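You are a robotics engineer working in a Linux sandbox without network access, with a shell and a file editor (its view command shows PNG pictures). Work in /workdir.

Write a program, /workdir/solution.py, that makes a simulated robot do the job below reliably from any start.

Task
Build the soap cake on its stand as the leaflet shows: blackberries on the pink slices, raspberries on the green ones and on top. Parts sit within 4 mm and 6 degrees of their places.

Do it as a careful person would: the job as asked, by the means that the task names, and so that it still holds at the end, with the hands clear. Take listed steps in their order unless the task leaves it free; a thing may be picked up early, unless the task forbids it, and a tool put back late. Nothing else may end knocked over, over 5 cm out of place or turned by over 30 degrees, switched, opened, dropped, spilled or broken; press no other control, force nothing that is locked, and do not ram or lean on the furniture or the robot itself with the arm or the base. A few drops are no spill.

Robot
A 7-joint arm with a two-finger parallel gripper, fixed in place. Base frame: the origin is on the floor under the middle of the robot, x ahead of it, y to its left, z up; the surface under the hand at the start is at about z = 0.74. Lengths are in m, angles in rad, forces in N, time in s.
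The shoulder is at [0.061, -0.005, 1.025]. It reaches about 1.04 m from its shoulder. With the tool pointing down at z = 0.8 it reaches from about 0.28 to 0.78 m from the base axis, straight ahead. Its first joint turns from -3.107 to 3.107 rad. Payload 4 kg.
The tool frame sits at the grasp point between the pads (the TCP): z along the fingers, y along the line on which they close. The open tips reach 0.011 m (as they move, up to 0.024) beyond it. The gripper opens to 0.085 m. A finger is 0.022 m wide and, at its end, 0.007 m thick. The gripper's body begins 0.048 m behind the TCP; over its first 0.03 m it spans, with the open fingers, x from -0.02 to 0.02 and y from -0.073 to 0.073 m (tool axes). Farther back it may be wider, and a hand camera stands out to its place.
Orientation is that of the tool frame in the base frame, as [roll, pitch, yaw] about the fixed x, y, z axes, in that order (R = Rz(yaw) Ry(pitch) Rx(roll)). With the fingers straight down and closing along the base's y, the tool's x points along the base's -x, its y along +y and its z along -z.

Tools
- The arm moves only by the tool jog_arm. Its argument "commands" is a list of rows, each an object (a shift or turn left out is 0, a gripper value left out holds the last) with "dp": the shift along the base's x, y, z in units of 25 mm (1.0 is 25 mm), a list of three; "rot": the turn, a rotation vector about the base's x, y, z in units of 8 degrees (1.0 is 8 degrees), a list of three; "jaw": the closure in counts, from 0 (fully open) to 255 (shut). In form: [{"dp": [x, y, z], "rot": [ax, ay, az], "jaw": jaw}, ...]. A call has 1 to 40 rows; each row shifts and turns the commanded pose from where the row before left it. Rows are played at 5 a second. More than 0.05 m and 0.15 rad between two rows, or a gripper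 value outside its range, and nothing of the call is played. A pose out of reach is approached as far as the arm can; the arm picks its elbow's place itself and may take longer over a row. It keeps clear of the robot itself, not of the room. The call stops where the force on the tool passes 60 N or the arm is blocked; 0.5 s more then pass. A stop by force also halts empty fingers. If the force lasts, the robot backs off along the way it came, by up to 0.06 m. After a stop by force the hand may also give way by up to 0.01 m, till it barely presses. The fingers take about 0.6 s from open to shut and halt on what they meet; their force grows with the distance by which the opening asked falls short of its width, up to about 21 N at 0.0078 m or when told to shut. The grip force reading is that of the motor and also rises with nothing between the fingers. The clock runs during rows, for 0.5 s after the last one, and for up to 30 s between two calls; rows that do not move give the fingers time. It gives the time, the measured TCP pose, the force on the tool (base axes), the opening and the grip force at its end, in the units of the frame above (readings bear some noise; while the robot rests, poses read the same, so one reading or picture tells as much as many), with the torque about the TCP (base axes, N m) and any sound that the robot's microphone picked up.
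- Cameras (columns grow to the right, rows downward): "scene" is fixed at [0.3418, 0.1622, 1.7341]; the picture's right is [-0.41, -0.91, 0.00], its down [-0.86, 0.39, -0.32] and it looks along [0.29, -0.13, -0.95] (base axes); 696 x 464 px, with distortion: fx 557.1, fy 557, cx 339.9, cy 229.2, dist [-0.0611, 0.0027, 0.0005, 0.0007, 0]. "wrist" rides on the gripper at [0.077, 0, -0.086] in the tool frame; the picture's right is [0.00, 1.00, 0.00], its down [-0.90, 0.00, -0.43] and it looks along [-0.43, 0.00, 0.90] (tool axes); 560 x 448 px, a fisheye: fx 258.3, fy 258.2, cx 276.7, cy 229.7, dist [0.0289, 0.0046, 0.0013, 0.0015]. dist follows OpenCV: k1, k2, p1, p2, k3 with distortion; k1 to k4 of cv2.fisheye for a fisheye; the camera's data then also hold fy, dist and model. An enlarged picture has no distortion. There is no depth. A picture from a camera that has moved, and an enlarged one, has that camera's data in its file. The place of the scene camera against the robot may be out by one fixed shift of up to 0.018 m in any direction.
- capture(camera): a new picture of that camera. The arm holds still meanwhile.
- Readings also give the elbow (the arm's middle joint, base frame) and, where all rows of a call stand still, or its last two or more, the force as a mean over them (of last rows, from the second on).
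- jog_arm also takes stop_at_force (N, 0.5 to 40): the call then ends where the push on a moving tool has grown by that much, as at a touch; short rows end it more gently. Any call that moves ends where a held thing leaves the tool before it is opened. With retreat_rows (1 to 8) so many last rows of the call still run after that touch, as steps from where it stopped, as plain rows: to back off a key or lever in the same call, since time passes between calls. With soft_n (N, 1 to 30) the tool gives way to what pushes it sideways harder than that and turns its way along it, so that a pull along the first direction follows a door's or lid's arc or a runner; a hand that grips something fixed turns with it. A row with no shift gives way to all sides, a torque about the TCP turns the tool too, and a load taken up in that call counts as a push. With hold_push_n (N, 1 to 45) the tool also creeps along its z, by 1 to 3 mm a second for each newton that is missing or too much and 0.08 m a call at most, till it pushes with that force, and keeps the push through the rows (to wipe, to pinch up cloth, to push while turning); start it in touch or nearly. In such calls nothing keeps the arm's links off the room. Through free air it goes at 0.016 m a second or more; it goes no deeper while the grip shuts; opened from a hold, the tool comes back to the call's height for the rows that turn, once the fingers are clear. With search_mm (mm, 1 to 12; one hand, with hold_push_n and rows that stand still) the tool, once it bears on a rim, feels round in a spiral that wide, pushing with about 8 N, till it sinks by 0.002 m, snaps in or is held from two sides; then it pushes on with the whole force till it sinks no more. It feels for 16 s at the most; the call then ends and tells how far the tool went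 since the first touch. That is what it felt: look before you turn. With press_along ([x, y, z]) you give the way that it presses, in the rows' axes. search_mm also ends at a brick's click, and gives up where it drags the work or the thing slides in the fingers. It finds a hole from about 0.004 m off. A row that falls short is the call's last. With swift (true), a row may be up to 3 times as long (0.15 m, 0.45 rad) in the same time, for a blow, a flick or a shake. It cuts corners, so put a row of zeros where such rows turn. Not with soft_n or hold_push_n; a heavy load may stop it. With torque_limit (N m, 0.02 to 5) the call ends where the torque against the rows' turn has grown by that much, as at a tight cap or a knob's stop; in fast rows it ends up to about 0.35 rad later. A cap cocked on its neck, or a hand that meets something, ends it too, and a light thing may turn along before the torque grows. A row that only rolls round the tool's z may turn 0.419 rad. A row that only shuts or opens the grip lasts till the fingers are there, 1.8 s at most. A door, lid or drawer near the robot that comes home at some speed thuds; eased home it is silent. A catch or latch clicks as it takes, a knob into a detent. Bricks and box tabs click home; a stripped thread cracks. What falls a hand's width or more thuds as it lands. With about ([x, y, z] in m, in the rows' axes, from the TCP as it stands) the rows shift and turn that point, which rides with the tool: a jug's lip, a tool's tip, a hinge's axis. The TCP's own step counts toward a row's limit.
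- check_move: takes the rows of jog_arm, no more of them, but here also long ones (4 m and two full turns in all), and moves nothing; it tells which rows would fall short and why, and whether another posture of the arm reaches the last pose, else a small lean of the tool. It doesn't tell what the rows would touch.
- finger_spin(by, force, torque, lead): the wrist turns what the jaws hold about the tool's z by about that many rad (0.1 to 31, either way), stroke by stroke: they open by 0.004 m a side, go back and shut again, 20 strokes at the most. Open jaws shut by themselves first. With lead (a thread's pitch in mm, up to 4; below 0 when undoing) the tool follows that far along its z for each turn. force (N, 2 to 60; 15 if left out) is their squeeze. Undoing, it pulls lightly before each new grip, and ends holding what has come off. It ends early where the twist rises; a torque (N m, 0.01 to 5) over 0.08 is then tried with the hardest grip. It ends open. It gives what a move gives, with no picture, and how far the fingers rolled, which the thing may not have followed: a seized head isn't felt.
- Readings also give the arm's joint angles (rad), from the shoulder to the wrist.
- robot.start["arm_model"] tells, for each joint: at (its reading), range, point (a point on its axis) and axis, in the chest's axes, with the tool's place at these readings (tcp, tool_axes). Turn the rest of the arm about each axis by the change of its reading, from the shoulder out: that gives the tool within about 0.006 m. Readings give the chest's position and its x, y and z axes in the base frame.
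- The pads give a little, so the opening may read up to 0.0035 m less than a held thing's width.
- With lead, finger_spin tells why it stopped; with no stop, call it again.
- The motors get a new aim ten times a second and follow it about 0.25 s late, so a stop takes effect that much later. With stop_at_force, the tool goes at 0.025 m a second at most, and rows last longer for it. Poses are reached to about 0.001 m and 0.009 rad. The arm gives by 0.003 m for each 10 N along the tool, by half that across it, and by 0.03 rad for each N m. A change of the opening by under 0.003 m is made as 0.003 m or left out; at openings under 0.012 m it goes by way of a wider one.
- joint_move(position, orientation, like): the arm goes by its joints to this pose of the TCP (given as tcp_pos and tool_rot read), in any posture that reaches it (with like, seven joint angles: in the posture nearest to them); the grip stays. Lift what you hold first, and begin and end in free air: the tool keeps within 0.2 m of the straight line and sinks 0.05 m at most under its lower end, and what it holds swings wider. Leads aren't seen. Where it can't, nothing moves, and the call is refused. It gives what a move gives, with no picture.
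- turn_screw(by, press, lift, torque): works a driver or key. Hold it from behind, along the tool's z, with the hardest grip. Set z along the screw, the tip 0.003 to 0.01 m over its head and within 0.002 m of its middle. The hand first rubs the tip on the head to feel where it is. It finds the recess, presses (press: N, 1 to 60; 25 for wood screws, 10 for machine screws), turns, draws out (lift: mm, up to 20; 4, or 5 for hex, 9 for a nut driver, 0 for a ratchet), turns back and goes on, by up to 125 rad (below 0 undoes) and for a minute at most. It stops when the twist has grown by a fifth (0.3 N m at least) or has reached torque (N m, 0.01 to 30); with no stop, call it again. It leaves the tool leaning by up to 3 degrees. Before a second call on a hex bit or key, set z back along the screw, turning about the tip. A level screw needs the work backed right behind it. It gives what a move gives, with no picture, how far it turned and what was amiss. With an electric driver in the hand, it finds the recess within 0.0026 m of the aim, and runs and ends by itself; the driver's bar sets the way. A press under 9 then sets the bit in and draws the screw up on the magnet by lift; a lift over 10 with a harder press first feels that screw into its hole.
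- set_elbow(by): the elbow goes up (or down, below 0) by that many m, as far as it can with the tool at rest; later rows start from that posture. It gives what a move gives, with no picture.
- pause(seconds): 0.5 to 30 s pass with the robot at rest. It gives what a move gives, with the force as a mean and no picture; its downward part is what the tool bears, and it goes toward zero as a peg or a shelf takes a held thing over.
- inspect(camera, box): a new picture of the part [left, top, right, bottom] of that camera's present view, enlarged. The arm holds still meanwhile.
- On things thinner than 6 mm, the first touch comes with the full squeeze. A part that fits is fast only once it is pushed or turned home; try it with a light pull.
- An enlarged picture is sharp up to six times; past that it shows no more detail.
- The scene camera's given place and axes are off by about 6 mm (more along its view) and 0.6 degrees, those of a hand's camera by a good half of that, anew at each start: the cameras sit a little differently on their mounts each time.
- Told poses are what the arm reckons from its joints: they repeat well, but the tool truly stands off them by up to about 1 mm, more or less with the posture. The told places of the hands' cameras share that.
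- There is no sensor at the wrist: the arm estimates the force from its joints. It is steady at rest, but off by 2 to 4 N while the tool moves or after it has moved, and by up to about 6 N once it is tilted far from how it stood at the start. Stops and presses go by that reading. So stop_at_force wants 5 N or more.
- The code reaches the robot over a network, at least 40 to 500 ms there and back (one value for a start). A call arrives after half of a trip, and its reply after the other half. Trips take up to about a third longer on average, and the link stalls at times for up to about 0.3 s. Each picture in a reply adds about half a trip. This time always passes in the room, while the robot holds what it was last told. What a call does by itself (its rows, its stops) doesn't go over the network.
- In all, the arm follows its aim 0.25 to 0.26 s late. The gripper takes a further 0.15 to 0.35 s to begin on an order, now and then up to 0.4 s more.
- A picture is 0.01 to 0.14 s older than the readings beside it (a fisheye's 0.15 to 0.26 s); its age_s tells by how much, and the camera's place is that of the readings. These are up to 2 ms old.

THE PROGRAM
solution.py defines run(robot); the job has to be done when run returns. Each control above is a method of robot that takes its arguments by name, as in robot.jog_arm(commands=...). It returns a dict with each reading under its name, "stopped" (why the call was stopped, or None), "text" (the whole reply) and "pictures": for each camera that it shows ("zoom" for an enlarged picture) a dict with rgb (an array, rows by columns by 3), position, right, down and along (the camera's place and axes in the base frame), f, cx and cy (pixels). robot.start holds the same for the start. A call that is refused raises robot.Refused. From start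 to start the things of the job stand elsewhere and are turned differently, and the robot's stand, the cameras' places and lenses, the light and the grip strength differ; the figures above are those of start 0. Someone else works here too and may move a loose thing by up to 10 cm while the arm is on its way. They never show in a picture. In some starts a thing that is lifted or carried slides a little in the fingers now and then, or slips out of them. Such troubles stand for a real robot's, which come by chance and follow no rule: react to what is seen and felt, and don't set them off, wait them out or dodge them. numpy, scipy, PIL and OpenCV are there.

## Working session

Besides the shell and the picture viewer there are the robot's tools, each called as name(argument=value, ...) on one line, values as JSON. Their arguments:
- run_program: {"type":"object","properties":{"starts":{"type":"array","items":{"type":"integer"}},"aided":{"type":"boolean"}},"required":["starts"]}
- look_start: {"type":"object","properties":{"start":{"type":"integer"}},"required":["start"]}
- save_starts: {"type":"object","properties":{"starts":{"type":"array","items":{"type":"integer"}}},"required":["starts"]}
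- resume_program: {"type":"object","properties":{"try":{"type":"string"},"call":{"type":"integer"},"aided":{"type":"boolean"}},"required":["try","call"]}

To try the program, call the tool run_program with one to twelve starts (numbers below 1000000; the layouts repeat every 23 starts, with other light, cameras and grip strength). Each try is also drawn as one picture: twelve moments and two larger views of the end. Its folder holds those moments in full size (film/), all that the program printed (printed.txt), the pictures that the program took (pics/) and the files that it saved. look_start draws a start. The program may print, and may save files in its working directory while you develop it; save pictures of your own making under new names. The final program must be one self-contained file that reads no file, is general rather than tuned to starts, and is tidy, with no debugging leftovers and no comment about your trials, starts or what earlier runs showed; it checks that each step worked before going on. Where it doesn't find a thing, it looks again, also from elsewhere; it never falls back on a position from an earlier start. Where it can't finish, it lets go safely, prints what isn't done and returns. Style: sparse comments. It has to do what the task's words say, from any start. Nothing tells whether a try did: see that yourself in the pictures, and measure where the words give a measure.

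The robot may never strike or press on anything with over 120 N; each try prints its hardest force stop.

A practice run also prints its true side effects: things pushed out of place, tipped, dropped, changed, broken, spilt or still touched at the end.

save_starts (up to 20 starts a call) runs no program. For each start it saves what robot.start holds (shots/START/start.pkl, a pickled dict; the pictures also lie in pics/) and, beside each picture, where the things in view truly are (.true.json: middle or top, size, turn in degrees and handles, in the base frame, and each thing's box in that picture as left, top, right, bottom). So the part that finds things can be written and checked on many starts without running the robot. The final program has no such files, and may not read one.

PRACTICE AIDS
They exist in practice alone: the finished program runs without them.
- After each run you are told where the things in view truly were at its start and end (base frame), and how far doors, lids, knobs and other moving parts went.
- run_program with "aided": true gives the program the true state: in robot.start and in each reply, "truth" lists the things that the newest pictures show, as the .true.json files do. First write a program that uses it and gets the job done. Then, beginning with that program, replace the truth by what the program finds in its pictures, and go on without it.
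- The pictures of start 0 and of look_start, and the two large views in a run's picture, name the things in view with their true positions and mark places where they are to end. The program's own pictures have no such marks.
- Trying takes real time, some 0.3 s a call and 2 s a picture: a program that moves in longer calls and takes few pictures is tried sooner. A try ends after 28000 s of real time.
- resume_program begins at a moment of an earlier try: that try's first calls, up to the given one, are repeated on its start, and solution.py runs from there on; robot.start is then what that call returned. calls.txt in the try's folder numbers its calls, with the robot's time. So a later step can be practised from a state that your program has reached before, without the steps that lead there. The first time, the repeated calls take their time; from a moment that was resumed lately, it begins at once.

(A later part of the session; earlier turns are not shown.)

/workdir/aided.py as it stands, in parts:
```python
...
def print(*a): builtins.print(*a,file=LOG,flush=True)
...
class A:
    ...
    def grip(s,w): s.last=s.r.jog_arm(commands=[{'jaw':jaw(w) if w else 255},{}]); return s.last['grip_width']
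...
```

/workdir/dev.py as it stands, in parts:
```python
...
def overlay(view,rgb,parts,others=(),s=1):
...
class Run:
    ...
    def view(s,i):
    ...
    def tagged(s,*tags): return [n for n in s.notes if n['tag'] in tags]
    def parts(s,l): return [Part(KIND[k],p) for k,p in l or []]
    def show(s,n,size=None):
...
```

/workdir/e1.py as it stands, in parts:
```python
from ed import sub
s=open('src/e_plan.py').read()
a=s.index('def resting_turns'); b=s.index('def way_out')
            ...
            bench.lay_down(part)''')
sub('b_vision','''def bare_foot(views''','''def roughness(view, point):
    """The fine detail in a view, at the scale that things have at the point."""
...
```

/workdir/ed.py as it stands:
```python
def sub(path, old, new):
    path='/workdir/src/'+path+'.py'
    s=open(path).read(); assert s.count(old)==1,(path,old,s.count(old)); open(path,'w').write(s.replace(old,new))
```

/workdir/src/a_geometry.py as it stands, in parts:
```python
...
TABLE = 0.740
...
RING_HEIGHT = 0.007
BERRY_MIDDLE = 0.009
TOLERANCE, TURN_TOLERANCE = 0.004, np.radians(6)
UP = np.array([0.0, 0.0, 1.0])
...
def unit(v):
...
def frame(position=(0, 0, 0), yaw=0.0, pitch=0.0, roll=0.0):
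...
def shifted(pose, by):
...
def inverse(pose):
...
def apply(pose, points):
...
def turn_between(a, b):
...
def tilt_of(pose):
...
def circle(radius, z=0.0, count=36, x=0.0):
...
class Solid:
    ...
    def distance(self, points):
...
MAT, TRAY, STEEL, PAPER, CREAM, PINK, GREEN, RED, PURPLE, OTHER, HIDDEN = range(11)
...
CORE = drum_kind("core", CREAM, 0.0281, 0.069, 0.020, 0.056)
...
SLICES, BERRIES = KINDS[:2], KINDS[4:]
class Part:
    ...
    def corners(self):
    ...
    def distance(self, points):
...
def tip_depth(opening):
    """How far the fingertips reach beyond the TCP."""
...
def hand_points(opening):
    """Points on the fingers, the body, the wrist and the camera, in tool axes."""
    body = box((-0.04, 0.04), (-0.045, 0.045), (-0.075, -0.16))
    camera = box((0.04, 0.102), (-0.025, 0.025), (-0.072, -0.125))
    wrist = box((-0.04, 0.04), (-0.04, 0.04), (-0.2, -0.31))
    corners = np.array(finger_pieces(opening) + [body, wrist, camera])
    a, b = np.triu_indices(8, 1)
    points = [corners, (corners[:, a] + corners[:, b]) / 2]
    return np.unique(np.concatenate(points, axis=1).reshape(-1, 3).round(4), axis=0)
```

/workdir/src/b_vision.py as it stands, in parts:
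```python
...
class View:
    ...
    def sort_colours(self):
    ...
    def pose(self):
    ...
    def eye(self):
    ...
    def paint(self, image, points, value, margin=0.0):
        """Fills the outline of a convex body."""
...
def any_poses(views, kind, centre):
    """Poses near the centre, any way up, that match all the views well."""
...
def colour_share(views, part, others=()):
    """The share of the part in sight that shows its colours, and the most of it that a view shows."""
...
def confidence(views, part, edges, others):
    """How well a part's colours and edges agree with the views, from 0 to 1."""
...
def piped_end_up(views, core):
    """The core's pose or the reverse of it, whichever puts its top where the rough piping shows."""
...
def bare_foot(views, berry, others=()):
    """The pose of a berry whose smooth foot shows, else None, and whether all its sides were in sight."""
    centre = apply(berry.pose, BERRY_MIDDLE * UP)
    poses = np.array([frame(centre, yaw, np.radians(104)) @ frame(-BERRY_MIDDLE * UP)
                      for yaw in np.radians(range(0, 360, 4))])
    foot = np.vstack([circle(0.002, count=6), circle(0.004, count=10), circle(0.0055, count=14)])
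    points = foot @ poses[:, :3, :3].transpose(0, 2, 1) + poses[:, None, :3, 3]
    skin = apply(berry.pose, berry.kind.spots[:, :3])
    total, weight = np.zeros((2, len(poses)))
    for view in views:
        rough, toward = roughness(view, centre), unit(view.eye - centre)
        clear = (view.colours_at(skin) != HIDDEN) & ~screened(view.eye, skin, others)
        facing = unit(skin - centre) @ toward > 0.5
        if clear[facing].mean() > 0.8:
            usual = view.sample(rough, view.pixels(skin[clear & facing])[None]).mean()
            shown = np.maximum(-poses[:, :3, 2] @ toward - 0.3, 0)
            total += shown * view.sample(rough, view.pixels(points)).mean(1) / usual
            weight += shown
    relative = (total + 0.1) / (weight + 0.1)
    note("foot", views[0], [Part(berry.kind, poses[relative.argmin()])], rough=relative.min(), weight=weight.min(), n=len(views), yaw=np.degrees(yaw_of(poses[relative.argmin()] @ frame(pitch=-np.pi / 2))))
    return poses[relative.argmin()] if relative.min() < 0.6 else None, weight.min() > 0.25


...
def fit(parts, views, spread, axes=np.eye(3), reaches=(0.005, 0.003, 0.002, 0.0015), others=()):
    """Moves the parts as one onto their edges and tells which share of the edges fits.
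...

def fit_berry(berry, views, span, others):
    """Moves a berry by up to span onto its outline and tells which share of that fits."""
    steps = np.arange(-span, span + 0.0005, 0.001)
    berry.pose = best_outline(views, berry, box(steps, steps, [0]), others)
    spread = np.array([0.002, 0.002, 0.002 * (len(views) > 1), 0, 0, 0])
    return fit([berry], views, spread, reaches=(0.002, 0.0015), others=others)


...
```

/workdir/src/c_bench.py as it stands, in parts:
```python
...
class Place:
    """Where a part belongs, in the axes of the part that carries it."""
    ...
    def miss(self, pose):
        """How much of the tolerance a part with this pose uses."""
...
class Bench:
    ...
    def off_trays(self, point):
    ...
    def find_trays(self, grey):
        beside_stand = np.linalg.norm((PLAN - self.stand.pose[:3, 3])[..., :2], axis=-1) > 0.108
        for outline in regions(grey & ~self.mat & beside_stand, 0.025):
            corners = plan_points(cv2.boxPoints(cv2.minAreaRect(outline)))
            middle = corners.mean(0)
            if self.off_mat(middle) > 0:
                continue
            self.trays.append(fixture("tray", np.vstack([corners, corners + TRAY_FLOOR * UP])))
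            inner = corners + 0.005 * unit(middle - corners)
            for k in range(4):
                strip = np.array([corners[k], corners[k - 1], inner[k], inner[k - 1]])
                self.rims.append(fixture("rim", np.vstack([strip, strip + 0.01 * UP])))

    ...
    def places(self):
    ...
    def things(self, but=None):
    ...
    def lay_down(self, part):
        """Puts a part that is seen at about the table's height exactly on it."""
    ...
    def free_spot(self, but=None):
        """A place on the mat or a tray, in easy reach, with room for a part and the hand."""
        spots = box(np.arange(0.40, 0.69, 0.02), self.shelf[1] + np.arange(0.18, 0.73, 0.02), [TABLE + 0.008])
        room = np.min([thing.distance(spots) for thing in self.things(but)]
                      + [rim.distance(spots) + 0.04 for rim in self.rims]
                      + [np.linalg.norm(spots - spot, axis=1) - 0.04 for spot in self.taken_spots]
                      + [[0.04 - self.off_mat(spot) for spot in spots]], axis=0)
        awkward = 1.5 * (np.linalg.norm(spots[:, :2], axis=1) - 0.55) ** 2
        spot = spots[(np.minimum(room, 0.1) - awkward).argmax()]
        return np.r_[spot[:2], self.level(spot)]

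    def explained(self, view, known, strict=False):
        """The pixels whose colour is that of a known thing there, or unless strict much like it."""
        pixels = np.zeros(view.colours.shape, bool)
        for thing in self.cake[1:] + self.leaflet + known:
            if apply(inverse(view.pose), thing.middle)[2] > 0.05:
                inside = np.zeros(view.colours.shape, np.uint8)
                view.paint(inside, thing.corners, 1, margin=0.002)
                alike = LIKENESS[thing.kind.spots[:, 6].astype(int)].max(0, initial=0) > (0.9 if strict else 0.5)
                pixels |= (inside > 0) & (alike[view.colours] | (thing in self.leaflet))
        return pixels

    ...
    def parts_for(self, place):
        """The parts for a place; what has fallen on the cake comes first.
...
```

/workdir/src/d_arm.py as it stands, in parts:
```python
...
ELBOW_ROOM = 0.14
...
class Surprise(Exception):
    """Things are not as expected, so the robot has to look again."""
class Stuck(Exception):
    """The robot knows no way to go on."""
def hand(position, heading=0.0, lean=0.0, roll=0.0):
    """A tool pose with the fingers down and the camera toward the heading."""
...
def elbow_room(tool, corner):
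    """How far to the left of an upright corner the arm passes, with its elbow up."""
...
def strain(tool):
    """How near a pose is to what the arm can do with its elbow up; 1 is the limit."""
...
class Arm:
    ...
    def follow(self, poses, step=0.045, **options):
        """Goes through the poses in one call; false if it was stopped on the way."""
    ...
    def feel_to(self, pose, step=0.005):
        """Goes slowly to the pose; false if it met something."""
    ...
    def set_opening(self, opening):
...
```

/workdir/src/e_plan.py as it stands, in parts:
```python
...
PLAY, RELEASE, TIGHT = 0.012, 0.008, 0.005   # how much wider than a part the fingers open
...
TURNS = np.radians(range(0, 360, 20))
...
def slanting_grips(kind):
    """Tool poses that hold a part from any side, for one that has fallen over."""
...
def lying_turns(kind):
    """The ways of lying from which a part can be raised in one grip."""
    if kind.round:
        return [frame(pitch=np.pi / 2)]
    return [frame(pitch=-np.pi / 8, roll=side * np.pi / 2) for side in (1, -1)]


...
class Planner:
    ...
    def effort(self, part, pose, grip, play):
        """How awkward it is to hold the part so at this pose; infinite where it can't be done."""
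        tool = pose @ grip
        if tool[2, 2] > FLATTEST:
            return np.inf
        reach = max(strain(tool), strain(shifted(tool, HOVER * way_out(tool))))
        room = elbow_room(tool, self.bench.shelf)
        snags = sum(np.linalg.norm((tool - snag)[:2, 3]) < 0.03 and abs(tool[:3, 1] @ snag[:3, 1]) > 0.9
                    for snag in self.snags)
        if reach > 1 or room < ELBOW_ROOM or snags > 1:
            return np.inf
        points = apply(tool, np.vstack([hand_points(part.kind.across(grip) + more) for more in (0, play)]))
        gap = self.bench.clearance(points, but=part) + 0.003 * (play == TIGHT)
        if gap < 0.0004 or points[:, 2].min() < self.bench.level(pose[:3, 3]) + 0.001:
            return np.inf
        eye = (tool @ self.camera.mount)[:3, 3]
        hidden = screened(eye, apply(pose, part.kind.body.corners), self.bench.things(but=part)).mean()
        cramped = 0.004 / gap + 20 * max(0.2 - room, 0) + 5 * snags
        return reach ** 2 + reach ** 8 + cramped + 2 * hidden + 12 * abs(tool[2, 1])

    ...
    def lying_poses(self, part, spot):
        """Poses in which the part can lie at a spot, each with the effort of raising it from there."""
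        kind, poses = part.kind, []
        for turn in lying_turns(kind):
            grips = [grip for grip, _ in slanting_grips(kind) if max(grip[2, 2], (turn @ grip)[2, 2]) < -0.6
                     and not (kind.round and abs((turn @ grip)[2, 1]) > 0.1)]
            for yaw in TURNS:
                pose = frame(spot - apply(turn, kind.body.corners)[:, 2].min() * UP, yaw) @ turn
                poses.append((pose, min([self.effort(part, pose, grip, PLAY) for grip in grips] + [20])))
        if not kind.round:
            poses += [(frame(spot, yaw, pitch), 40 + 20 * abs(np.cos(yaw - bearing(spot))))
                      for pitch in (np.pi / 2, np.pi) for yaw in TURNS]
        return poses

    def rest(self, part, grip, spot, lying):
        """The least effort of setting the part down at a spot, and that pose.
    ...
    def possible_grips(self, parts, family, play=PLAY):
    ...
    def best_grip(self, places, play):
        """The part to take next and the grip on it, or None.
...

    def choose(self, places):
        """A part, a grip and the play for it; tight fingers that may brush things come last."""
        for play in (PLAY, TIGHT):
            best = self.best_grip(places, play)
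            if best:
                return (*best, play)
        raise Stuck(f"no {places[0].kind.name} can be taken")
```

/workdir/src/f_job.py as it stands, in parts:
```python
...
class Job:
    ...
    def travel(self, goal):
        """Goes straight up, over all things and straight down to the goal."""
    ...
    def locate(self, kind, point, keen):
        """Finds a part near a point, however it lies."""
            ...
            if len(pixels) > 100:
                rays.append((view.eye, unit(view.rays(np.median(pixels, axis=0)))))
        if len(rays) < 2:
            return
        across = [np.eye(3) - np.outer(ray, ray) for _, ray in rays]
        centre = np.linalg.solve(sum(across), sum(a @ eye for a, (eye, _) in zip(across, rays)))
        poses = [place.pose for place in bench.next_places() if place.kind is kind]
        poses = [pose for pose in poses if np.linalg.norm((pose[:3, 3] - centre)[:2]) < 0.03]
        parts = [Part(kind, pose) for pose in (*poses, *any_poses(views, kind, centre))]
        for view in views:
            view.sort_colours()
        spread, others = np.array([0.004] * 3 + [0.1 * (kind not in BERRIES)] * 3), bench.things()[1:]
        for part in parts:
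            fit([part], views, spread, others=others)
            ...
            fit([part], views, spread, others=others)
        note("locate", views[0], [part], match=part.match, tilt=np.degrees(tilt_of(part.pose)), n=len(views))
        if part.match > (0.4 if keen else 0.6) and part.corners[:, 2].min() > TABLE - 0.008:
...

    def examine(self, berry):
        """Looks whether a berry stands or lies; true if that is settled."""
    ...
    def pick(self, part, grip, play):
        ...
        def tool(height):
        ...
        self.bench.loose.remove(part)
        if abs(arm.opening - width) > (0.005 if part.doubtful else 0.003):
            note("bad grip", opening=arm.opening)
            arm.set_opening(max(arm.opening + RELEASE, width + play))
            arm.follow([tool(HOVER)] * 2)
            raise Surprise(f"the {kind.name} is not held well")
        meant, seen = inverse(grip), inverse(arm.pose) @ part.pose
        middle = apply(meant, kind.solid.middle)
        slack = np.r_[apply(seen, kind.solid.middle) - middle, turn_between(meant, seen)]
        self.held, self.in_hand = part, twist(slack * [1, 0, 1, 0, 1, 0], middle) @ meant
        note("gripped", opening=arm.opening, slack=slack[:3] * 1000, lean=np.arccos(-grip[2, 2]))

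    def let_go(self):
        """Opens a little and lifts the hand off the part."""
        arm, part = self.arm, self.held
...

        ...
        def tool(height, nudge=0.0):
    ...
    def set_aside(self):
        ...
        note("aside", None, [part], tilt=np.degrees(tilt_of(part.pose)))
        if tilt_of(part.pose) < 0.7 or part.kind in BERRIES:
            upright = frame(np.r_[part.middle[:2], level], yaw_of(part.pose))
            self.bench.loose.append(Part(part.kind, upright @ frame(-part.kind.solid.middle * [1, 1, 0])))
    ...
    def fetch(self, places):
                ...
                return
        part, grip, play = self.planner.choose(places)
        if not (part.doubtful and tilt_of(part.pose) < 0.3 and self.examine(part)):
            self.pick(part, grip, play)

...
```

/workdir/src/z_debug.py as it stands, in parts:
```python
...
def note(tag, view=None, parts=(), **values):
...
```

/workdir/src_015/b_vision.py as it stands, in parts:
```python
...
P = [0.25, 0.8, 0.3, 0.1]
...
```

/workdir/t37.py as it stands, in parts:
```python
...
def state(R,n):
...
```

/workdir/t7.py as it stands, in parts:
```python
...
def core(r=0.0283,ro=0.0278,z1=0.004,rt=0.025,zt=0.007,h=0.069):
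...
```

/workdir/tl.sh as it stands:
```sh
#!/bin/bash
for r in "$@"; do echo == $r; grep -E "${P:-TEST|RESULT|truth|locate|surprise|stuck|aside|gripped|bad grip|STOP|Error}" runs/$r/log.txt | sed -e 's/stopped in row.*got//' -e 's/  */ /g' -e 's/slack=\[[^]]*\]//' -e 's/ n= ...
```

```bash
cd /workdir && tl(){ P="TEST|locate|surprise|stuck|aside|bad grip|Error|foot|gripped.*0.01[0-8]" ./tl.sh "$@"; }; tl 031_start23 | cut -c1-1000; tl 031_start24 031_start32 031_start33 | cut -c1-800
```

```text
== 031_start23
c168 TEST kind=green slice at=[12.9 116.3 153.2]|c170 !the slipped out of the fingers|c196 locate v55 [564, 147, 777.1] match=0.96 tilt=7.31|c281 !the blackberry is not where it was|c298 foot v85 blackberry [613, -177, 752.6] rough=0.76 weight=0.71 n=5 yaw=
TEST kind=blackberry at=[7.3 57.5 140.7]|c327 !the blackberry slipped out of the fingers|c355 locate v102 blackberry [557, 89, 844.8] match=0.93 tilt=0|c368 foot v105 blackberry [559, 89, 842.5] rough=0.68 weight=0.71 n=5 yaw=-
TEST kind=raspberry at=[85.4 45.8 144.5]|c438 !the raspberry slipped out of the fingers|c466 foot v135 raspberry [729, 48, 748.6] rough=0.43 weight=0.40 n=5 yaw=16|c515 aside raspberry [542, -186, 753.7] tilt=89.68|c529 foot v154 raspberry [542, -184, 752.6] rough=0.36 weight=0.71 n=5 yaw=|c547 aside raspberry [541, -186, 753.6] tilt=89.91|c561 foot v163 raspberry [541, -183, 752.6] rough=0.36 weight=0.71 n=5 yaw=|c578 aside raspberry [542, -187, 753.7] tilt=89.96|c592 foot v172 raspberry [542, -185, 752.6] rough=0.36 weight=0.71 n=5 yaw=|c609 aside raspberry [541, -186, 754.1] tilt=89.73|c623 foot v181 raspberry [543, -184, 752.6] rough=0.36 weight=0.72 n=5 yaw=|c640 aside raspberry [541, -187, 753.4] tilt=89.91|c653 foot v190 raspberry [542, -184, 752.6] rough=0.39 weight=0.71 n=5 yaw=|c671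 aside raspberry [542, -186, 753.6] tilt=89.90|c685 foot v199 raspberry [543, -184, 752.6] rough=0.40 weight=0.71 n=5 yaw=|c703 aside raspberry [541, -186, 753.5] tilt=89.68|c717 foot v208 raspberr
== 031_start24
c69 TEST kind=pink slice at=[24.5 -96.1 156.9]|c71 !the slipped out of the fingers|c97 locate v27 [632, -57, 765.5] match=0.82 tilt=89.90|c120 stuck why=no can be taken|
== 031_start32
c27 !the is not where it was
TEST kind=green slice at=[21.4 114.5 158.6]|c131 !the slipped out of the fingers|c154 locate v42 [664, 207, 763.5] match=0.94 tilt=90.09|c230 aside [501, 219, 775.4] tilt=6.64|c302 !the tier slipped out of the fingers
TEST kind=raspberry at=[39.3 41.7 157.2]|c442 !the raspberry slipped out of the fingers|c467 locate v125 raspberry [638, 64, 844.5] match=0.96 tilt=0|c479 foot v128 raspberry [639, 64, 842.7] rough=0.59 weight=0.15 n=5 yaw=4.|c489 G 0.0156  lean=1.83|c491 !the raspberry slipped out of the fingers|c518 locate v140 raspberry [638, 64, 844.4] match=0.95 tilt=0|c531 foot v143 raspberry [638, 62, 842.6] rough=0.62 weight=0.15 n=5 yaw=-1|c543 foot v148 raspberry [684, 269, 752.6] rough=0.78 weight=0.37 n=5 yaw=1|c589 foot v163 raspberry [710, 220, 752.6] rough=0.78 weight=0.38 n=5 yaw=1|c599 G 0.0187  lean=0.15
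TEST kind=raspberry at=[115.6 197.0 95.7]|c602 !the raspberry slipped out of the fingers|c631 foot v175 raspberry [712, 222, 752.6] rough=0.77 weight=0.38 n=5 yaw=1|c641 G 0.0187  lean=0.15|c643 !the raspberry slipped out of the fingers|c672 foot v187 raspberry [712, 219, 752.6] rough=0.82 weight=0.39 n=5 yaw=1|c682 G 0.0187  lean=0.15|c684 !the raspberry slipped out of the fingers|c714 foot v199 raspberry [714, 216, 752.6] rough=0.88 weight=0.38 n=5 yaw=-|c724 G 0.0185  lean=0.15|c725 !the raspberry slipped out of the fingers|c756 foot v211 raspberry [715, 218, 752.6] rough=0.81 weight=0.38 n=5 yaw=4|c774 G 0.018  lean=0|c775 !the raspberry slipped out of the fingers|c804 foot v223 raspberry [707, 215, 752.6] rough=0.83 weight=0.39 n=5 yaw=5|
== 031_start33
c178 TEST kind=green slice at=[-48.5 -137.7 115.5]|c180 !the slipped out of the fingers
TEST kind=core at=[19.8 7.1 189.9]|c233 !the core slipped out of the fingers|c259 locate v70 core [558, 27, 816.2] match=0.53 tilt=172.70|c293 locate v82 core [498, 359, 734.2] match=0.10 tilt=118.04|c305 locate v86 core [601, 369, 747.6] match=0.13 tilt=73.72|c324 locate v92 core [557, 27, 817.3] match=0.56 tilt=170.33|c324 stuck why=no core can be taken|
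```

```bash
cd /workdir && cat > t44.py <<'E'
from t37 import *
ims=[]
R=Run('031_start33'); n=R.tagged('locate')[0]; ims+=[R.show(n,350),cv2.resize(R.view(n['view']+1).rgb,(350,350))]; print([x['values'] for x in R.tagged('piping')][:1])
R=Run('031_start24'); n=R.tagged('locate')[0]; ims+=[R.show(n,350),cv2.resize(R.view(n['view']+1).rgb,(350,350))]
R=Run('031_start32'); n=[n for n in R.tagged('foot') if n['view']==175][0]; ims2=[cv2.resize(R.view(n['view']+k).rgb,(350,350)) for k in (0,2,4,7)]
cv2.imwrite('v.png',np.vstack([np.hstack(ims),np.hstack(ims2)])[...,::-1])
E
python t44.py
```

```text
[{'rough': array([5.8, 0. ]), 'weight': array([41.,  0.])}]
```

View /workdir/v.png

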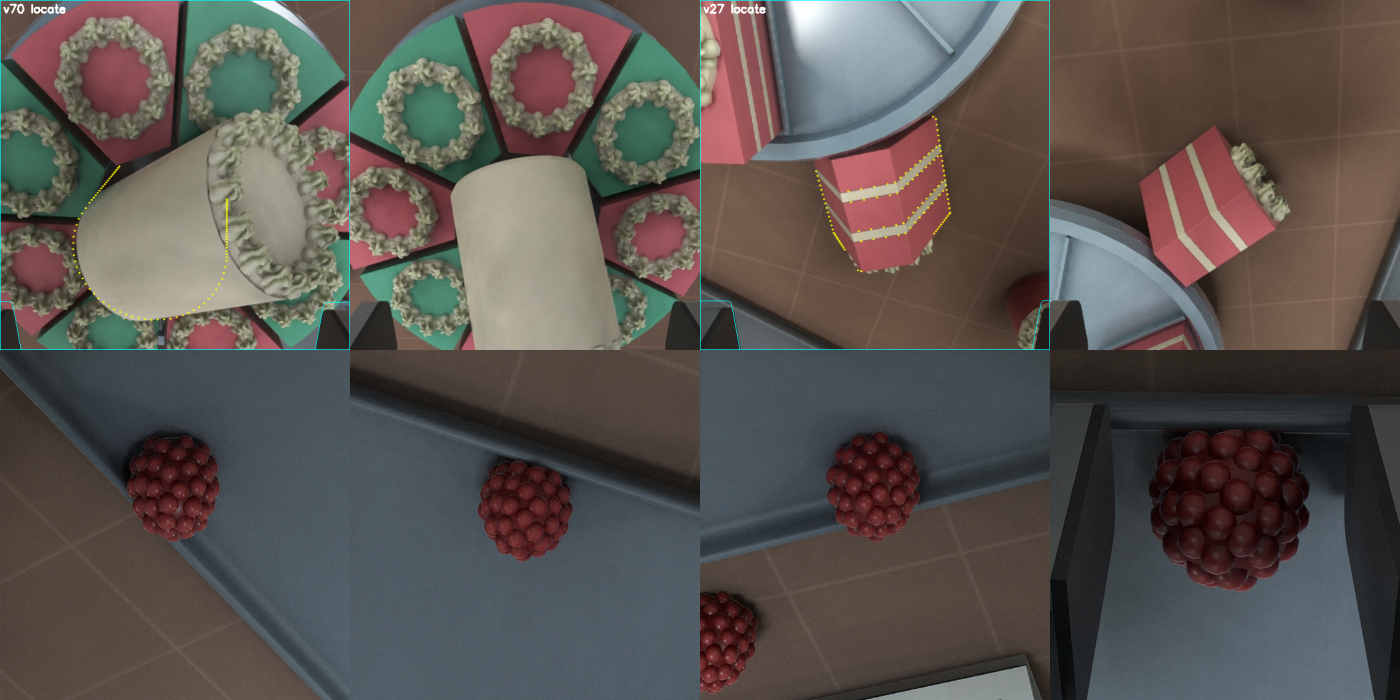

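```bash
cd /workdir && awk '{c=substr($1,2)+0} c>=589 && c<=830' runs/031_start32/log.txt | grep -E "gripped|STOP|TEST" | sed -e 's/stopped in row.*got//' -e 's/  */ /g' | cut -c1-120 | head -14; cat > t45.py <<'E'
from t37 import *
R=Run('031_start32'); n=[n for n in R.tagged('gripped') if n['call']==641][0]; bench,P=state(R,n)
for c in [n for n in R.notes if n['tag']=='call' and 636<=n['call']<=642]: print(c['call'],np.array(c['reply']['tcp_pos'])*1000,np.degrees(c['reply']['tool_rot']),c['reply']['force'],c['reply']['grip_width'])
b=R.parts([n['held']])[0]; print(b.middle*1000,[round(r.distance(b.middle-0.005*UP)*1000,1) for r in bench.rims], bench.off_trays(b.middle))
R=Run('031_start23'); n=[n for n in R.tagged('foot') if n['view']==163][0]; bench,P=state(R,n)
part=min(bench.loose,key=lambda p:np.linalg.norm(p.middle-[.541,-.183,.75])); part.pose=n['parts'][0][1]; part.doubtful=True; bench.lay_down(part)
O=P.possible_grips([part],slanting_grips); spot=bench.free_spot(but=part); print(spot*1000,len(O),part.pose[:3,2].round(2)); L=P.lying_poses(part,spot)
print(np.array([c for p,c in L]).round().astype(int))
res=[]
for e,p,g in O[:100]:
    r=P.rest(part,g,spot,L); t=part.pose@g; res.append((e+r[0],'%.1f'%e,g[:3,2].round(2),t[:3,2].round(2),'%.1f'%r[0],r[1] is not None and r[1][:3,2].round(2)))
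for r in sorted(res,key=lambda r:r[0])[:3]+[r for r in res if r[-1] is not False and r[-1][2]>0.5][:3]: print(*r[1:])
E
python t45.py
```

```text
c599 gripped opening=0.0187 slack=[-1.5 0.6 2.4] lean=0.15
c600 STOP jog_arm stopped in row 3: the held thing left the tool; the commanded pose is now the measured one [0.7139, 0.
c600 TEST kind=raspberry at=[115.6 197.0 95.7]
c641 gripped opening=0.0187 slack=[-1.9 -1.5 2.4] lean=0.15
c643 STOP jog_arm stopped in row 3: the held thing left the tool; the commanded pose is now the measured one [0.7156, 0.
c682 gripped opening=0.0187 slack=[-0.4 -0.6 2.7] lean=0.15
c684 STOP jog_arm stopped in row 3: the held thing left the tool; the commanded pose is now the measured one [0.7148, 0.
c724 gripped opening=0.0185 slack=[-0.9 0.7 3.3] lean=0.15
c725 STOP jog_arm stopped in row 3: the held thing left the tool; the commanded pose is now the measured one [0.7147, 0.
c774 gripped opening=0.018 slack=[-1.9 -1.6 4.0] lean=0
c775 STOP jog_arm stopped in row 4: the held thing left the tool; the commanded pose is now the measured one [0.7072, 0.
c814 gripped opening=0.0196 slack=[0.6 -0.3 0.4] lean=0
637 [714.4 220.8 806.6] [179.8  -8.3   1.1] [-1.5, 1.2, 1.3] 0.0323
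639 [715.1 220.7 773.2] [-179.7   -8.5    1. ] [-3.6, 0.2, 2.7] 0.0323
641 [716.1 219.6 774.5] [-179.8   -8.6    1. ] [-1.8, -0.5, 4.2] 0.0187
642 [715.7 220.4 774.1] [-179.7   -8.6    1. ] [-1.1, -0.5, 4.5] 0.0187
[712.6 221.1 754.5] [np.float64(550.2), np.float64(443.6), np.float64(336.7), np.float64(270.9), np.float64(66.1), np.float64(272.6), np.float64(143.9), np.float64(7.4)] -0.0020000000000000018
[420. 323. 740.] 33 [ 0.2  1.  -0.2]
[ 2 20 20 20  1  1  0  1  1 20 20 20 20 20  2  1  1  1]
2.5 [ 1.  0. -0.] [-0.  -0.2 -1. ] 9.6 [ 0.2 -0.4  0.9]
1.5 [ 1.  0. -0.] [-0.  -0.2 -1. ] 12.8 [ 0.2 -0.4  0.9]
0.5 [ 1.  0. -0.] [-0.  -0.2 -1. ] 14.9 [ 0.2 -0.4  0.9]
0.5 [ 1.  0. -0.] [-0.  -0.2 -1. ] 14.9 [ 0.2 -0.4  0.9]
1.5 [ 1.  0. -0.] [-0.  -0.2 -1. ] 12.8 [ 0.2 -0.4  0.9]
2.5 [ 1.  0. -0.] [-0.  -0.2 -1. ] 18.8 [ 0.2 -0.4  0.9]
```

```bash
cd /workdir && awk '{c=substr($1,2)+0} c>=529 && c<=580' runs/031_start23/log.txt | grep -E "gripped|STOP|held|sight|put" | sed -e 's/stopped in row.*got//' -e 's/  */ /g' | cut -c1-120 | head -12; cat > t45.py <<'E'
from t37 import *
R=Run('031_start23'); n=[n for n in R.tagged('foot') if n['view']==163][0]; bench,P=state(R,n)
print([(p.middle*1000).round() for p in bench.loose],bench.shelf)
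part=min(bench.loose,key=lambda p:np.linalg.norm(p.middle-[.541,-.183,.75])); part.pose=n['parts'][0][1]; part.doubtful=True; bench.lay_down(part)
O=P.possible_grips([part],slanting_grips); spot=np.array([.54,-.186,.744]); L=P.lying_poses(part,spot)
print(np.array([c for p,c in L]).round().astype(int))
res=[]
for e,p,g in O[:100]:
    r=P.rest(part,g,spot,L); t=part.pose@g; res.append((e+r[0],'%.1f'%e,g[:3,2].round(2),t[:3,2].round(2),'%.1f'%r[0],r[1] is not None and r[1][:3,2].round(2)))
for r in sorted(res,key=lambda r:r[0])[:3]: print(*r[1:])
n=[n for n in R.tagged('gripped') if n['call']>561][0]; ih=n['in_hand']; print(inverse(ih).round(4).tolist()); bench.loose.remove(part)
print(P.rest(part,inverse(ih),spot,L))
E
python t45.py
```

```text
c535 sight v159 raspberry [543.2, -183.1, 752.6] share=0.95 edges=0.98
c537 sight v160 raspberry [543.1, -183.6, 752.6] share=0.90 edges=0.97
c539 sight v161 raspberry [543.0, -183.5, 752.6] share=0.83 edges=0.95
c540 gripped opening=0.0195 slack=[0.1 0.5 0.3] lean=1.83
c543 held v162 raspberry [542.4, -187.0, 824.5] shift=[-0.5 -0.0 0.1]
c566 sight v168 raspberry [541.9, -182.7, 752.6] share=0.94 edges=0.97
c568 sight v169 raspberry [541.8, -183.1, 752.6] share=0.90 edges=0.97
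c570 sight v170 raspberry [541.9, -183.2, 752.6] share=0.81 edges=0.96
c571 gripped opening=0.0195 slack=[0.8 0.1 0.0] lean=1.83
c574 held v171 raspberry [542.2, -186.6, 825.5] shift=[-0.5 0.0 0.1]
[array([767.,  20., 750.]), array([ 542., -185.,  755.])] [ 0.2 -0.4  0. ]
[20 20  1  2  1  2 20 20 20 20 20 20 20  2  1 20 20 20]
0.5 [ 1.  0. -0.] [-0.  -0.2 -1. ] 21.7 [ 0.2 -1.   0. ]
0.6 [ 1. -0. -0.] [-0.  -0.2 -1. ] 21.8 [0.2 1.  0. ]
1.4 [ 1.  -0.   0.3] [ 0.  0. -1.] 21.7 [0.2 1.  0. ]
[[0.2603, 0.0, 0.9655, -0.019], [-0.0, 1.0, -0.0, 0.0], [-0.9655, -0.0, 0.2603, -0.0013], [0.0, 0.0, 0.0, 1.0]]
(np.float64(21.699064755297847), array([[-0. , -1. ,  0.2,  0.5],
       [ 0. ,  0.2,  1. , -0.2],
       [-1. ,  0. ,  0. ,  0.8],
       [ 0. ,  0. ,  0. ,  1. ]]))
```

```bash
cd /workdir && python - <<'E'
from ed import sub
# (c) rims and fingertips
sub('c_bench','''            inner = corners + 0.005 * unit(middle - corners)
            for k in range(4):
                strip = np.array([corners[k], corners[k - 1], inner[k], inner[k - 1]])
''','''            inner, outer = (corners + by * unit(middle - corners) for by in (0.005, -0.006))
            for k in range(4):
                strip = np.array([outer[k], outer[k - 1], inner[k], inner[k - 1]])
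''')
sub('a_geometry','''    points = [corners, (corners[:, a] + corners[:, b]) / 2]
    return np.unique(np.concatenate(points, axis=1).reshape(-1, 3).round(4), axis=0)
''','''    points = np.concatenate([corners, (corners[:, a] + corners[:, b]) / 2], axis=1).reshape(-1, 3)
    tips = points[points[:, 2] > tip_depth(opening) - 0.001]
    return np.unique(np.vstack([points, tips * [0.5, 1, 1]]).round(4), axis=0)
''')
sub('f_job','''        if abs(arm.opening - width) > (0.005 if part.doubtful else 0.003):
            note("bad grip", opening=arm.opening)
''','''        meant, seen = inverse(grip), inverse(arm.pose) @ part.pose
        middle = apply(meant, kind.solid.middle)
        slack = np.r_[apply(seen, kind.solid.middle) - middle, turn_between(meant, seen)]
        shallow = kind in BERRIES and slack[2] > 0.002
        if shallow or abs(arm.opening - width) > (0.005 if part.doubtful else 0.003):
            note("bad grip", opening=arm.opening, slack=slack[:3] * 1000)
            arm.snags.append(tool(0))
''')
sub('f_job','''            raise Surprise(f"the {kind.name} is not held well")
        meant, seen = inverse(grip), inverse(arm.pose) @ part.pose
        middle = apply(meant, kind.solid.middle)
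        slack = np.r_[apply(seen, kind.solid.middle) - middle, turn_between(meant, seen)]
''','''            raise Surprise(f"the {kind.name} is not held well")
''')
sub('e_plan','''        if reach > 1 or room < ELBOW_ROOM or snags > 1:''','''        if reach > 1 or room < ELBOW_ROOM or snags > 2:''')
sub('e_plan','''cramped = 0.004 / gap + 20 * max(0.2 - room, 0) + 5 * snags''','''cramped = (0.004 + 0.03 * snags) / gap + 20 * max(0.2 - room, 0) + 4 * snags''')
# (a)
sub('e_plan','''        return [frame(pitch=np.pi / 2)]
''','''        return [frame(pitch=BERRY_REST if kind in BERRIES else np.pi / 2)]
''')
sub('e_plan','''            grips = [grip for grip, _ in slanting_grips(kind) if max(grip[2, 2], (turn @ grip)[2, 2]) < -0.6
                     and not (kind.round and abs((turn @ grip)[2, 1]) > 0.1)]
''','''            grips = [grip for grip, _ in slanting_grips(kind)
                     if grip[2, 2] < (-0.45 if kind in BERRIES else -0.6) and (turn @ grip)[2, 2] < -0.6
                     and not (kind.round and abs((turn @ grip)[2, 1]) > 0.1)]
''')
sub('a_geometry','BERRY_MIDDLE = 0.009\n','BERRY_MIDDLE, BERRY_REST = 0.009, np.radians(104)   # a fallen berry rests with its tip a little down\n')
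sub('b_vision','frame(centre, yaw, np.radians(104))','frame(centre, yaw, BERRY_REST)')
sub('f_job','''        if tilt_of(part.pose) < 0.7 or part.kind in BERRIES:
''','''        if tilt_of(part.pose) > 0.7:
            self.bench.taken_spots.append(part.middle)
        if tilt_of(part.pose) < 0.7 or part.kind in BERRIES:
''')
sub('c_bench','''for spot in self.taken_spots]''','''for spot in self.taken_spots[-2:]]''')
# (d)
sub('c_bench','''        pixels = np.zeros(view.colours.shape, bool)
''','''        pixels = np.zeros(view.colours.shape, bool)
        kernel = np.ones((int(0.02 * view.f / (view.eye[2] - TABLE - 0.06)),) * 2)
        broad_cream = cv2.morphologyEx((view.colours == CREAM).astype(np.uint8), cv2.MORPH_OPEN, kernel)
''')
sub('c_bench','''                view.paint(inside, thing.corners, 1, margin=0.002)
''','''                view.paint(inside, thing.corners, 1, margin=0.002)
                if thing.kind.ring:
                    inside &= 1 - broad_cream
''')
E
python t40.py 031_start33 028_start25 028_start29; python t45.py | sed -n 2,5p; grep -h "gripped" runs/02[0-8]*/log.txt runs/031*/log.txt | grep -E "opening=0.0(19|2)" | sed -E 's/.*slack=\[[^ ]+ [^ ]+ ([^ ]+)\].*/\1/' | sort -n | awk '{a[NR]=$1} END{print NR,a[1],a[int(NR/2)],a[NR-5],a[NR-2],a[NR-1],a[NR]}'
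```

```text
031_start33
70 core [555.  26. 846.] match 0.71 (was 0.53) tilt 123.6 miss 20.60
92 core [557.  26. 844.] match 0.70 (was 0.56) tilt 123.7 miss 20.61
028_start25
50 green slice [638. -18. 813.] match 0.91 (was 0.77) tilt 0.7 miss 0.13
71 core [598.  21. 824.] match 0.86 (was 0.58) tilt 0.6 miss 0.14
90 core [598.  21. 824.] match 0.84 (was 0.56) tilt 0.3 miss 0.17
028_start29
47 green slice [507. -46. 766.] match 0.88 (was 0.88) tilt 90.4 miss 20.45
67 green slice [645.  70. 813.] match 0.90 (was 0.72) tilt 0.2 miss 0.08
78 green slice [ 567. -170.  764.] match 0.93 (was 0.93) tilt 90.3 miss 41.90
115 core [605.  30. 824.] match 0.82 (was 0.56) tilt 6.8 miss 1.13
132 core [604.  33. 824.] match 0.84 (was 0.56) tilt 1.2 miss 0.51
[20  2  1  1  1  2 20 20 20 20 20 20 20  2  1 20 20 20]
0.5 [ 1.  0. -0.] [-0.  -0.2 -1. ] 21.4 [ 0.2 -1.  -0.2]
0.3 [ 0.9 -0.   0.5] [ 0.1  0.3 -1. ] 21.6 [ 0.2  1.  -0.2]
0.4 [ 1.  -0.   0.3] [ 0.  0. -1.] 21.8 [ 0.2  1.  -0.2]
209 -0.9 0.2 1.2 1.4 1.5 1.9
```

```bash
cd /workdir && cat > t46.py <<'E'
from t40 import *
def go(R,n):
    bench,P=state(R,n); job=Job.__new__(Job); job.bench=bench; kind=KIND[n['parts'][0][0]]
    V=[R.view(n['view']+k) for k in range(n['values']['n'])]; job.look_round=lambda *a:V; out=[]
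    Job.locate.__globals__['note']=lambda tag,view=None,parts=(),**kw: out.append((tag,parts,kw))
    job.locate(kind,None,False); print(out[0][2],round(out[1][2]['tilt']),round(out[1][2]['match'],2)); return V,out[1][1][0],bench,P
R=Run('031_start33'); V,p,bench,P=go(R,R.tagged('locate')[0])
cv2.imwrite('v.png',np.hstack([cv2.resize(overlay(v,v.rgb,[p]),(330,330)) for v in V])[...,::-1])
for r in ('026_start4','025_start7','026_start7','026_start2','028_start25'):
    R=Run(r)
    for n in R.tagged('locate'):
        if n['parts'][0][0]=='core' and n['values']['match']>0.5: print(r,n['view'],round(n['values']['tilt']),end=' '); go(R,n)
E
python t46.py
```

```text
{'rough': array([ 1.8, 24.2]), 'weight': array([38.,  8.])} 124 0.71
026_start4 61 97 Traceback (most recent call last):
  File "/workdir/t46.py", line 12, in <module>
    if n['parts'][0][0]=='core' and n['values']['match']>0.5: print(r,n['view'],round(n['values']['tilt']),end=' '); go(R,n)
                                                                                                                     ~~^^^^^
  File "/workdir/t46.py", line 3, in go
    bench,P=state(R,n); job=Job.__new__(Job); job.bench=bench; kind=KIND[n['parts'][0][0]]
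            ~~~~~^^^^^
  File "/workdir/t37.py", line 5, in state
    pl=min((pl for pl in bench.places if pl.kind is p.kind and pl.base.part),key=lambda pl:pl.miss(p.pose)); pl.part=p
ValueError: min() iterable argument is empty
```

View /workdir/v.png

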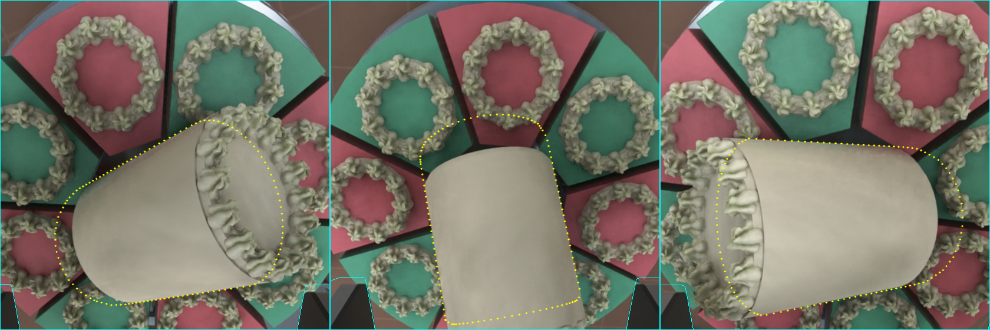

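```bash
cd /workdir && python - <<'E'
from ed import sub
s=open('src/f_job.py').read()
i=s.index('        parts = [Part(kind, pose) for pose in (*poses'); j=s.index('        note("locate"')
s=s[:i]+'''        poses += list(any_poses(views, kind, centre))
        for view in views:
            view.sort_colours()
        others = bench.things()[1:]
        part = best_fit(views, kind, poses, others)
        if kind is CORE:
            part = best_fit(views, kind, [part.pose @ frame(z * UP) for z in (0, -0.007, 0.007, -0.014, 0.014)], others)
            part = best_fit(views, kind, [piped_end_up(views, part)], others)
'''+s[j:]
open('src/f_job.py','w').write(s)
sub('b_vision','''def fit_berry(''','''def best_fit(views, kind, poses, others):
    """The part that fits the views best, starting from each of the poses."""
    spread = np.array([0.004] * 3 + [0.1 * (kind not in BERRIES)] * 3)
    parts = [Part(kind, pose) for pose in poses]
    for part in parts:
        fit([part], views, spread, others=others)
        edges = fit([part], views, spread, reaches=(0.003, 0.0015), others=others)
        framed = np.mean([colour_share([view], part)[1] for view in views])
        part.match = confidence(views, part, edges, others) * min(framed + 0.2, 1)
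    return max(parts, key=lambda part: part.match)


def fit_berry(''')
s=open('t37.py').read().replace("pl=min((pl for pl in bench.places if pl.kind is p.kind and pl.base.part),key=lambda pl:pl.miss(p.pose)); pl.part=p","pl=min((pl for pl in bench.places if pl.kind is p.kind and pl.base.part),key=lambda pl:pl.miss(p.pose),default=Place(0,0,0)); pl.part=p")
open('t37.py','w').write(s)
E
python t46.py
```

```text
{'rough': array([47.1,  1.7]), 'weight': array([32.,  9.])} 56 0.9
026_start4 61 97 {'rough': array([18.3,  4.3]), 'weight': array([34., 21.])} 79 0.94
026_start4 66 80 {'rough': array([13.7,  4. ]), 'weight': array([35., 21.])} 79 0.94
026_start4 72 79 {'rough': array([17.8,  3.7]), 'weight': array([33., 21.])} 79 0.94
026_start4 78 62 {'rough': array([ 2.5, 85.9]), 'weight': array([24., 33.])} 79 0.95
026_start4 81 79 {'rough': array([39.6,  0. ]), 'weight': array([38.,  0.])} 79 0.92
026_start4 87 100 {'rough': array([13.3,  4.7]), 'weight': array([35., 20.])} 79 0.92
025_start7 57 88 {'rough': array([10.6,  2.1]), 'weight': array([32., 28.])} 91 0.94
025_start7 64 81 {'rough': array([3.1, 2.5]), 'weight': array([33., 27.])} 89 0.91
025_start7 71 86 {'rough': array([5.6, 2.4]), 'weight': array([34., 28.])} 89 0.93
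026_start7 124 81 {'rough': array([7.9, 2.6]), 'weight': array([29., 29.])} 89 0.91
026_start7 129 90 {'rough': array([ 2.2, 86.4]), 'weight': array([30., 26.])} 90 0.94
026_start7 138 88 {'rough': array([ 2.9, 95.2]), 'weight': array([28., 29.])} 88 0.85
026_start7 144 90 {'rough': array([22.3,  4.3]), 'weight': array([35.,  4.])} 90 0.89
026_start7 153 91 {'rough': array([10.3,  2.4]), 'weight': array([29., 27.])} 91 0.94
026_start7 162 90 {'rough': array([8. , 2.3]), 'weight': array([29., 27.])} 91 0.94
026_start7 168 90 {'rough': array([ 2. , 74.5]), 'weight': array([29., 28.])} 90 0.92
026_start2 96 89 {'rough': array([16.1,  3.5]), 'weight': array([30., 26.])} 89 0.96
028_start25 71 13 {'rough': array([52.7,  0. ]), 'weight': array([42.,  0.])} 1 0.86
028_start25 90 111 {'rough': array([62.6,  0. ]), 'weight': array([41.,  0.])} 0 0.84
```

```bash
cd /workdir && python - <<'E'
from ed import sub
sub('b_vision','''    poses = [core.pose, core.pose @ frame(CORE.height * UP, roll=np.pi)]
    piping, outward = circle(0.025, CORE.height - 0.003), unit(circle(1) + 0.5 * UP)
''','''    length = CORE.body.corners[:, 2].max()
    poses = [core.pose, core.pose @ frame(length * UP, roll=np.pi)]
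    piping, outward = circle(0.025, length - 0.003), unit(circle(1) + 0.5 * UP)
''')
E
python t46.py | sed -e "s/'rough': array//; s/'weight': array//" | cut -c1-70 | paste - - | column -t | cut -c1-170
```

```text
bash: column: command not found
```

```bash
cd /workdir && python t46.py | sed -e "s/.*'rough': array//; s/, 'weight.*}//" | tr '\n' ';'
```

```text
([78.6,  1.7]) 56 0.9;([91.9,  4.3]) 79 0.94;([89.4,  4. ]) 79 0.94;([91.1,  3.7]) 79 0.94;([ 4.7, 85.9]) 79 0.95;([97.8,  0. ]) 79 0.92;([86.3,  4.7]) 79 0.92;([130. ,   2.1]) 91 0.94;([91.9,  2.5]) 89 0.91;([115.5,   2.4]) 89 0.93;([94.4,  2.6]) 89 0.91;([ 2.1, 86.4]) 90 0.94;([ 4.3, 95.2]) 89 0.83;([76.9,  4.3]) 90 0.89;([91. ,  2.4]) 91 0.94;([94.9,  2.3]) 91 0.94;([ 2.5, 74.5]) 90 0.92;([83.5,  3.5]) 89 0.96;([82.4,  0. ]) 1 0.86;([73.,  0.]) 0 0.84;
```

```bash
cd /workdir && python - <<'E'
from ed import sub
s=open('src/e_plan.py').read()
i=s.index('    def choose(self, places):')
s=s[:i]+'''    def choose(self, places):
        """A part, a grip and the play for it, or None; tight fingers that may brush things come last."""
        for play in (PLAY, TIGHT):
            best = self.best_grip(places, play)
            if best:
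                return (*best, play)
        return None

    def way_to_drag(self, part):
        """A pose of the shut hand on top of a hemmed-in part, and the shift that gives it most room."""
        corners, clearance = part.corners, self.bench.clearance
        top = corners[corners[:, 2] > corners[:, 2].max() - 0.003].mean(0)
        shift = max(circle(0.05, count=18), key=lambda shift: sum(
            clearance(corners + share * shift, but=part) for share in (0.25, 0.5, 1))
            - 0.1 * abs(np.linalg.norm((top + shift)[:2]) - 0.55))
        tools = [hand(top, turn, lean) @ frame(-tip_depth(0) * UP) for turn in TURNS for lean in (0, 0.25)]
        for tool in sorted(tools, key=strain):
            if all(strain(pose) < 1 and elbow_room(pose, self.bench.shelf) > ELBOW_ROOM
                   and clearance(apply(pose, hand_points(0)), but=part) > 0.003
                   for pose in (tool, shifted(tool, shift))):
                return tool, shift
        raise Stuck(f"no {part.kind.name} can be taken")


'''
open('src/e_plan.py','w').write(s)
sub('f_job','''        part, grip, play = self.planner.choose(places)
        if not (part.doubtful and tilt_of(part.pose) < 0.3 and self.examine(part)):
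''','''        choice = self.planner.choose(places)
        if not choice:
            self.drag(self.bench.parts_for(places[0])[0])
            return
        part, grip, play = choice
        if not (part.doubtful and tilt_of(part.pose) < 0.3 and self.examine(part)):
''')
sub('f_job','''    def let_go(self):''','''    def drag(self, part):
        """Draws a part out of a tight spot with the fingertips."""
        arm = self.arm
        tool, shift = self.planner.way_to_drag(part)
        note("drag", None, [part], shift=shift * 1000)
        arm.set_opening(0)
        self.travel(shifted(tool, 0.02 * UP))
        if not arm.feel_to(shifted(tool, -0.01 * UP), 0.002):
            arm.follow([arm.pose] * 4 + [shifted(arm.pose, shift)], 0.003, hold_push_n=8)
        arm.follow([shifted(arm.pose, 0.04 * UP)] * 2, 0.015)
        self.bench.loose.remove(part)
        self.last_seen, self.unchecked = part.middle + shift, True
        self.mishaps += 4

    def let_go(self):''')
E
sed -i 's/try: p,grip,play=P.choose(\(.*\)) if not/try: p,grip,play=(P.choose(\1) or (_ for _ in ()).throw(Stuck())) if not/' t34.py; ./mk.sh x4.py
```

```text
2053 solution.py
```

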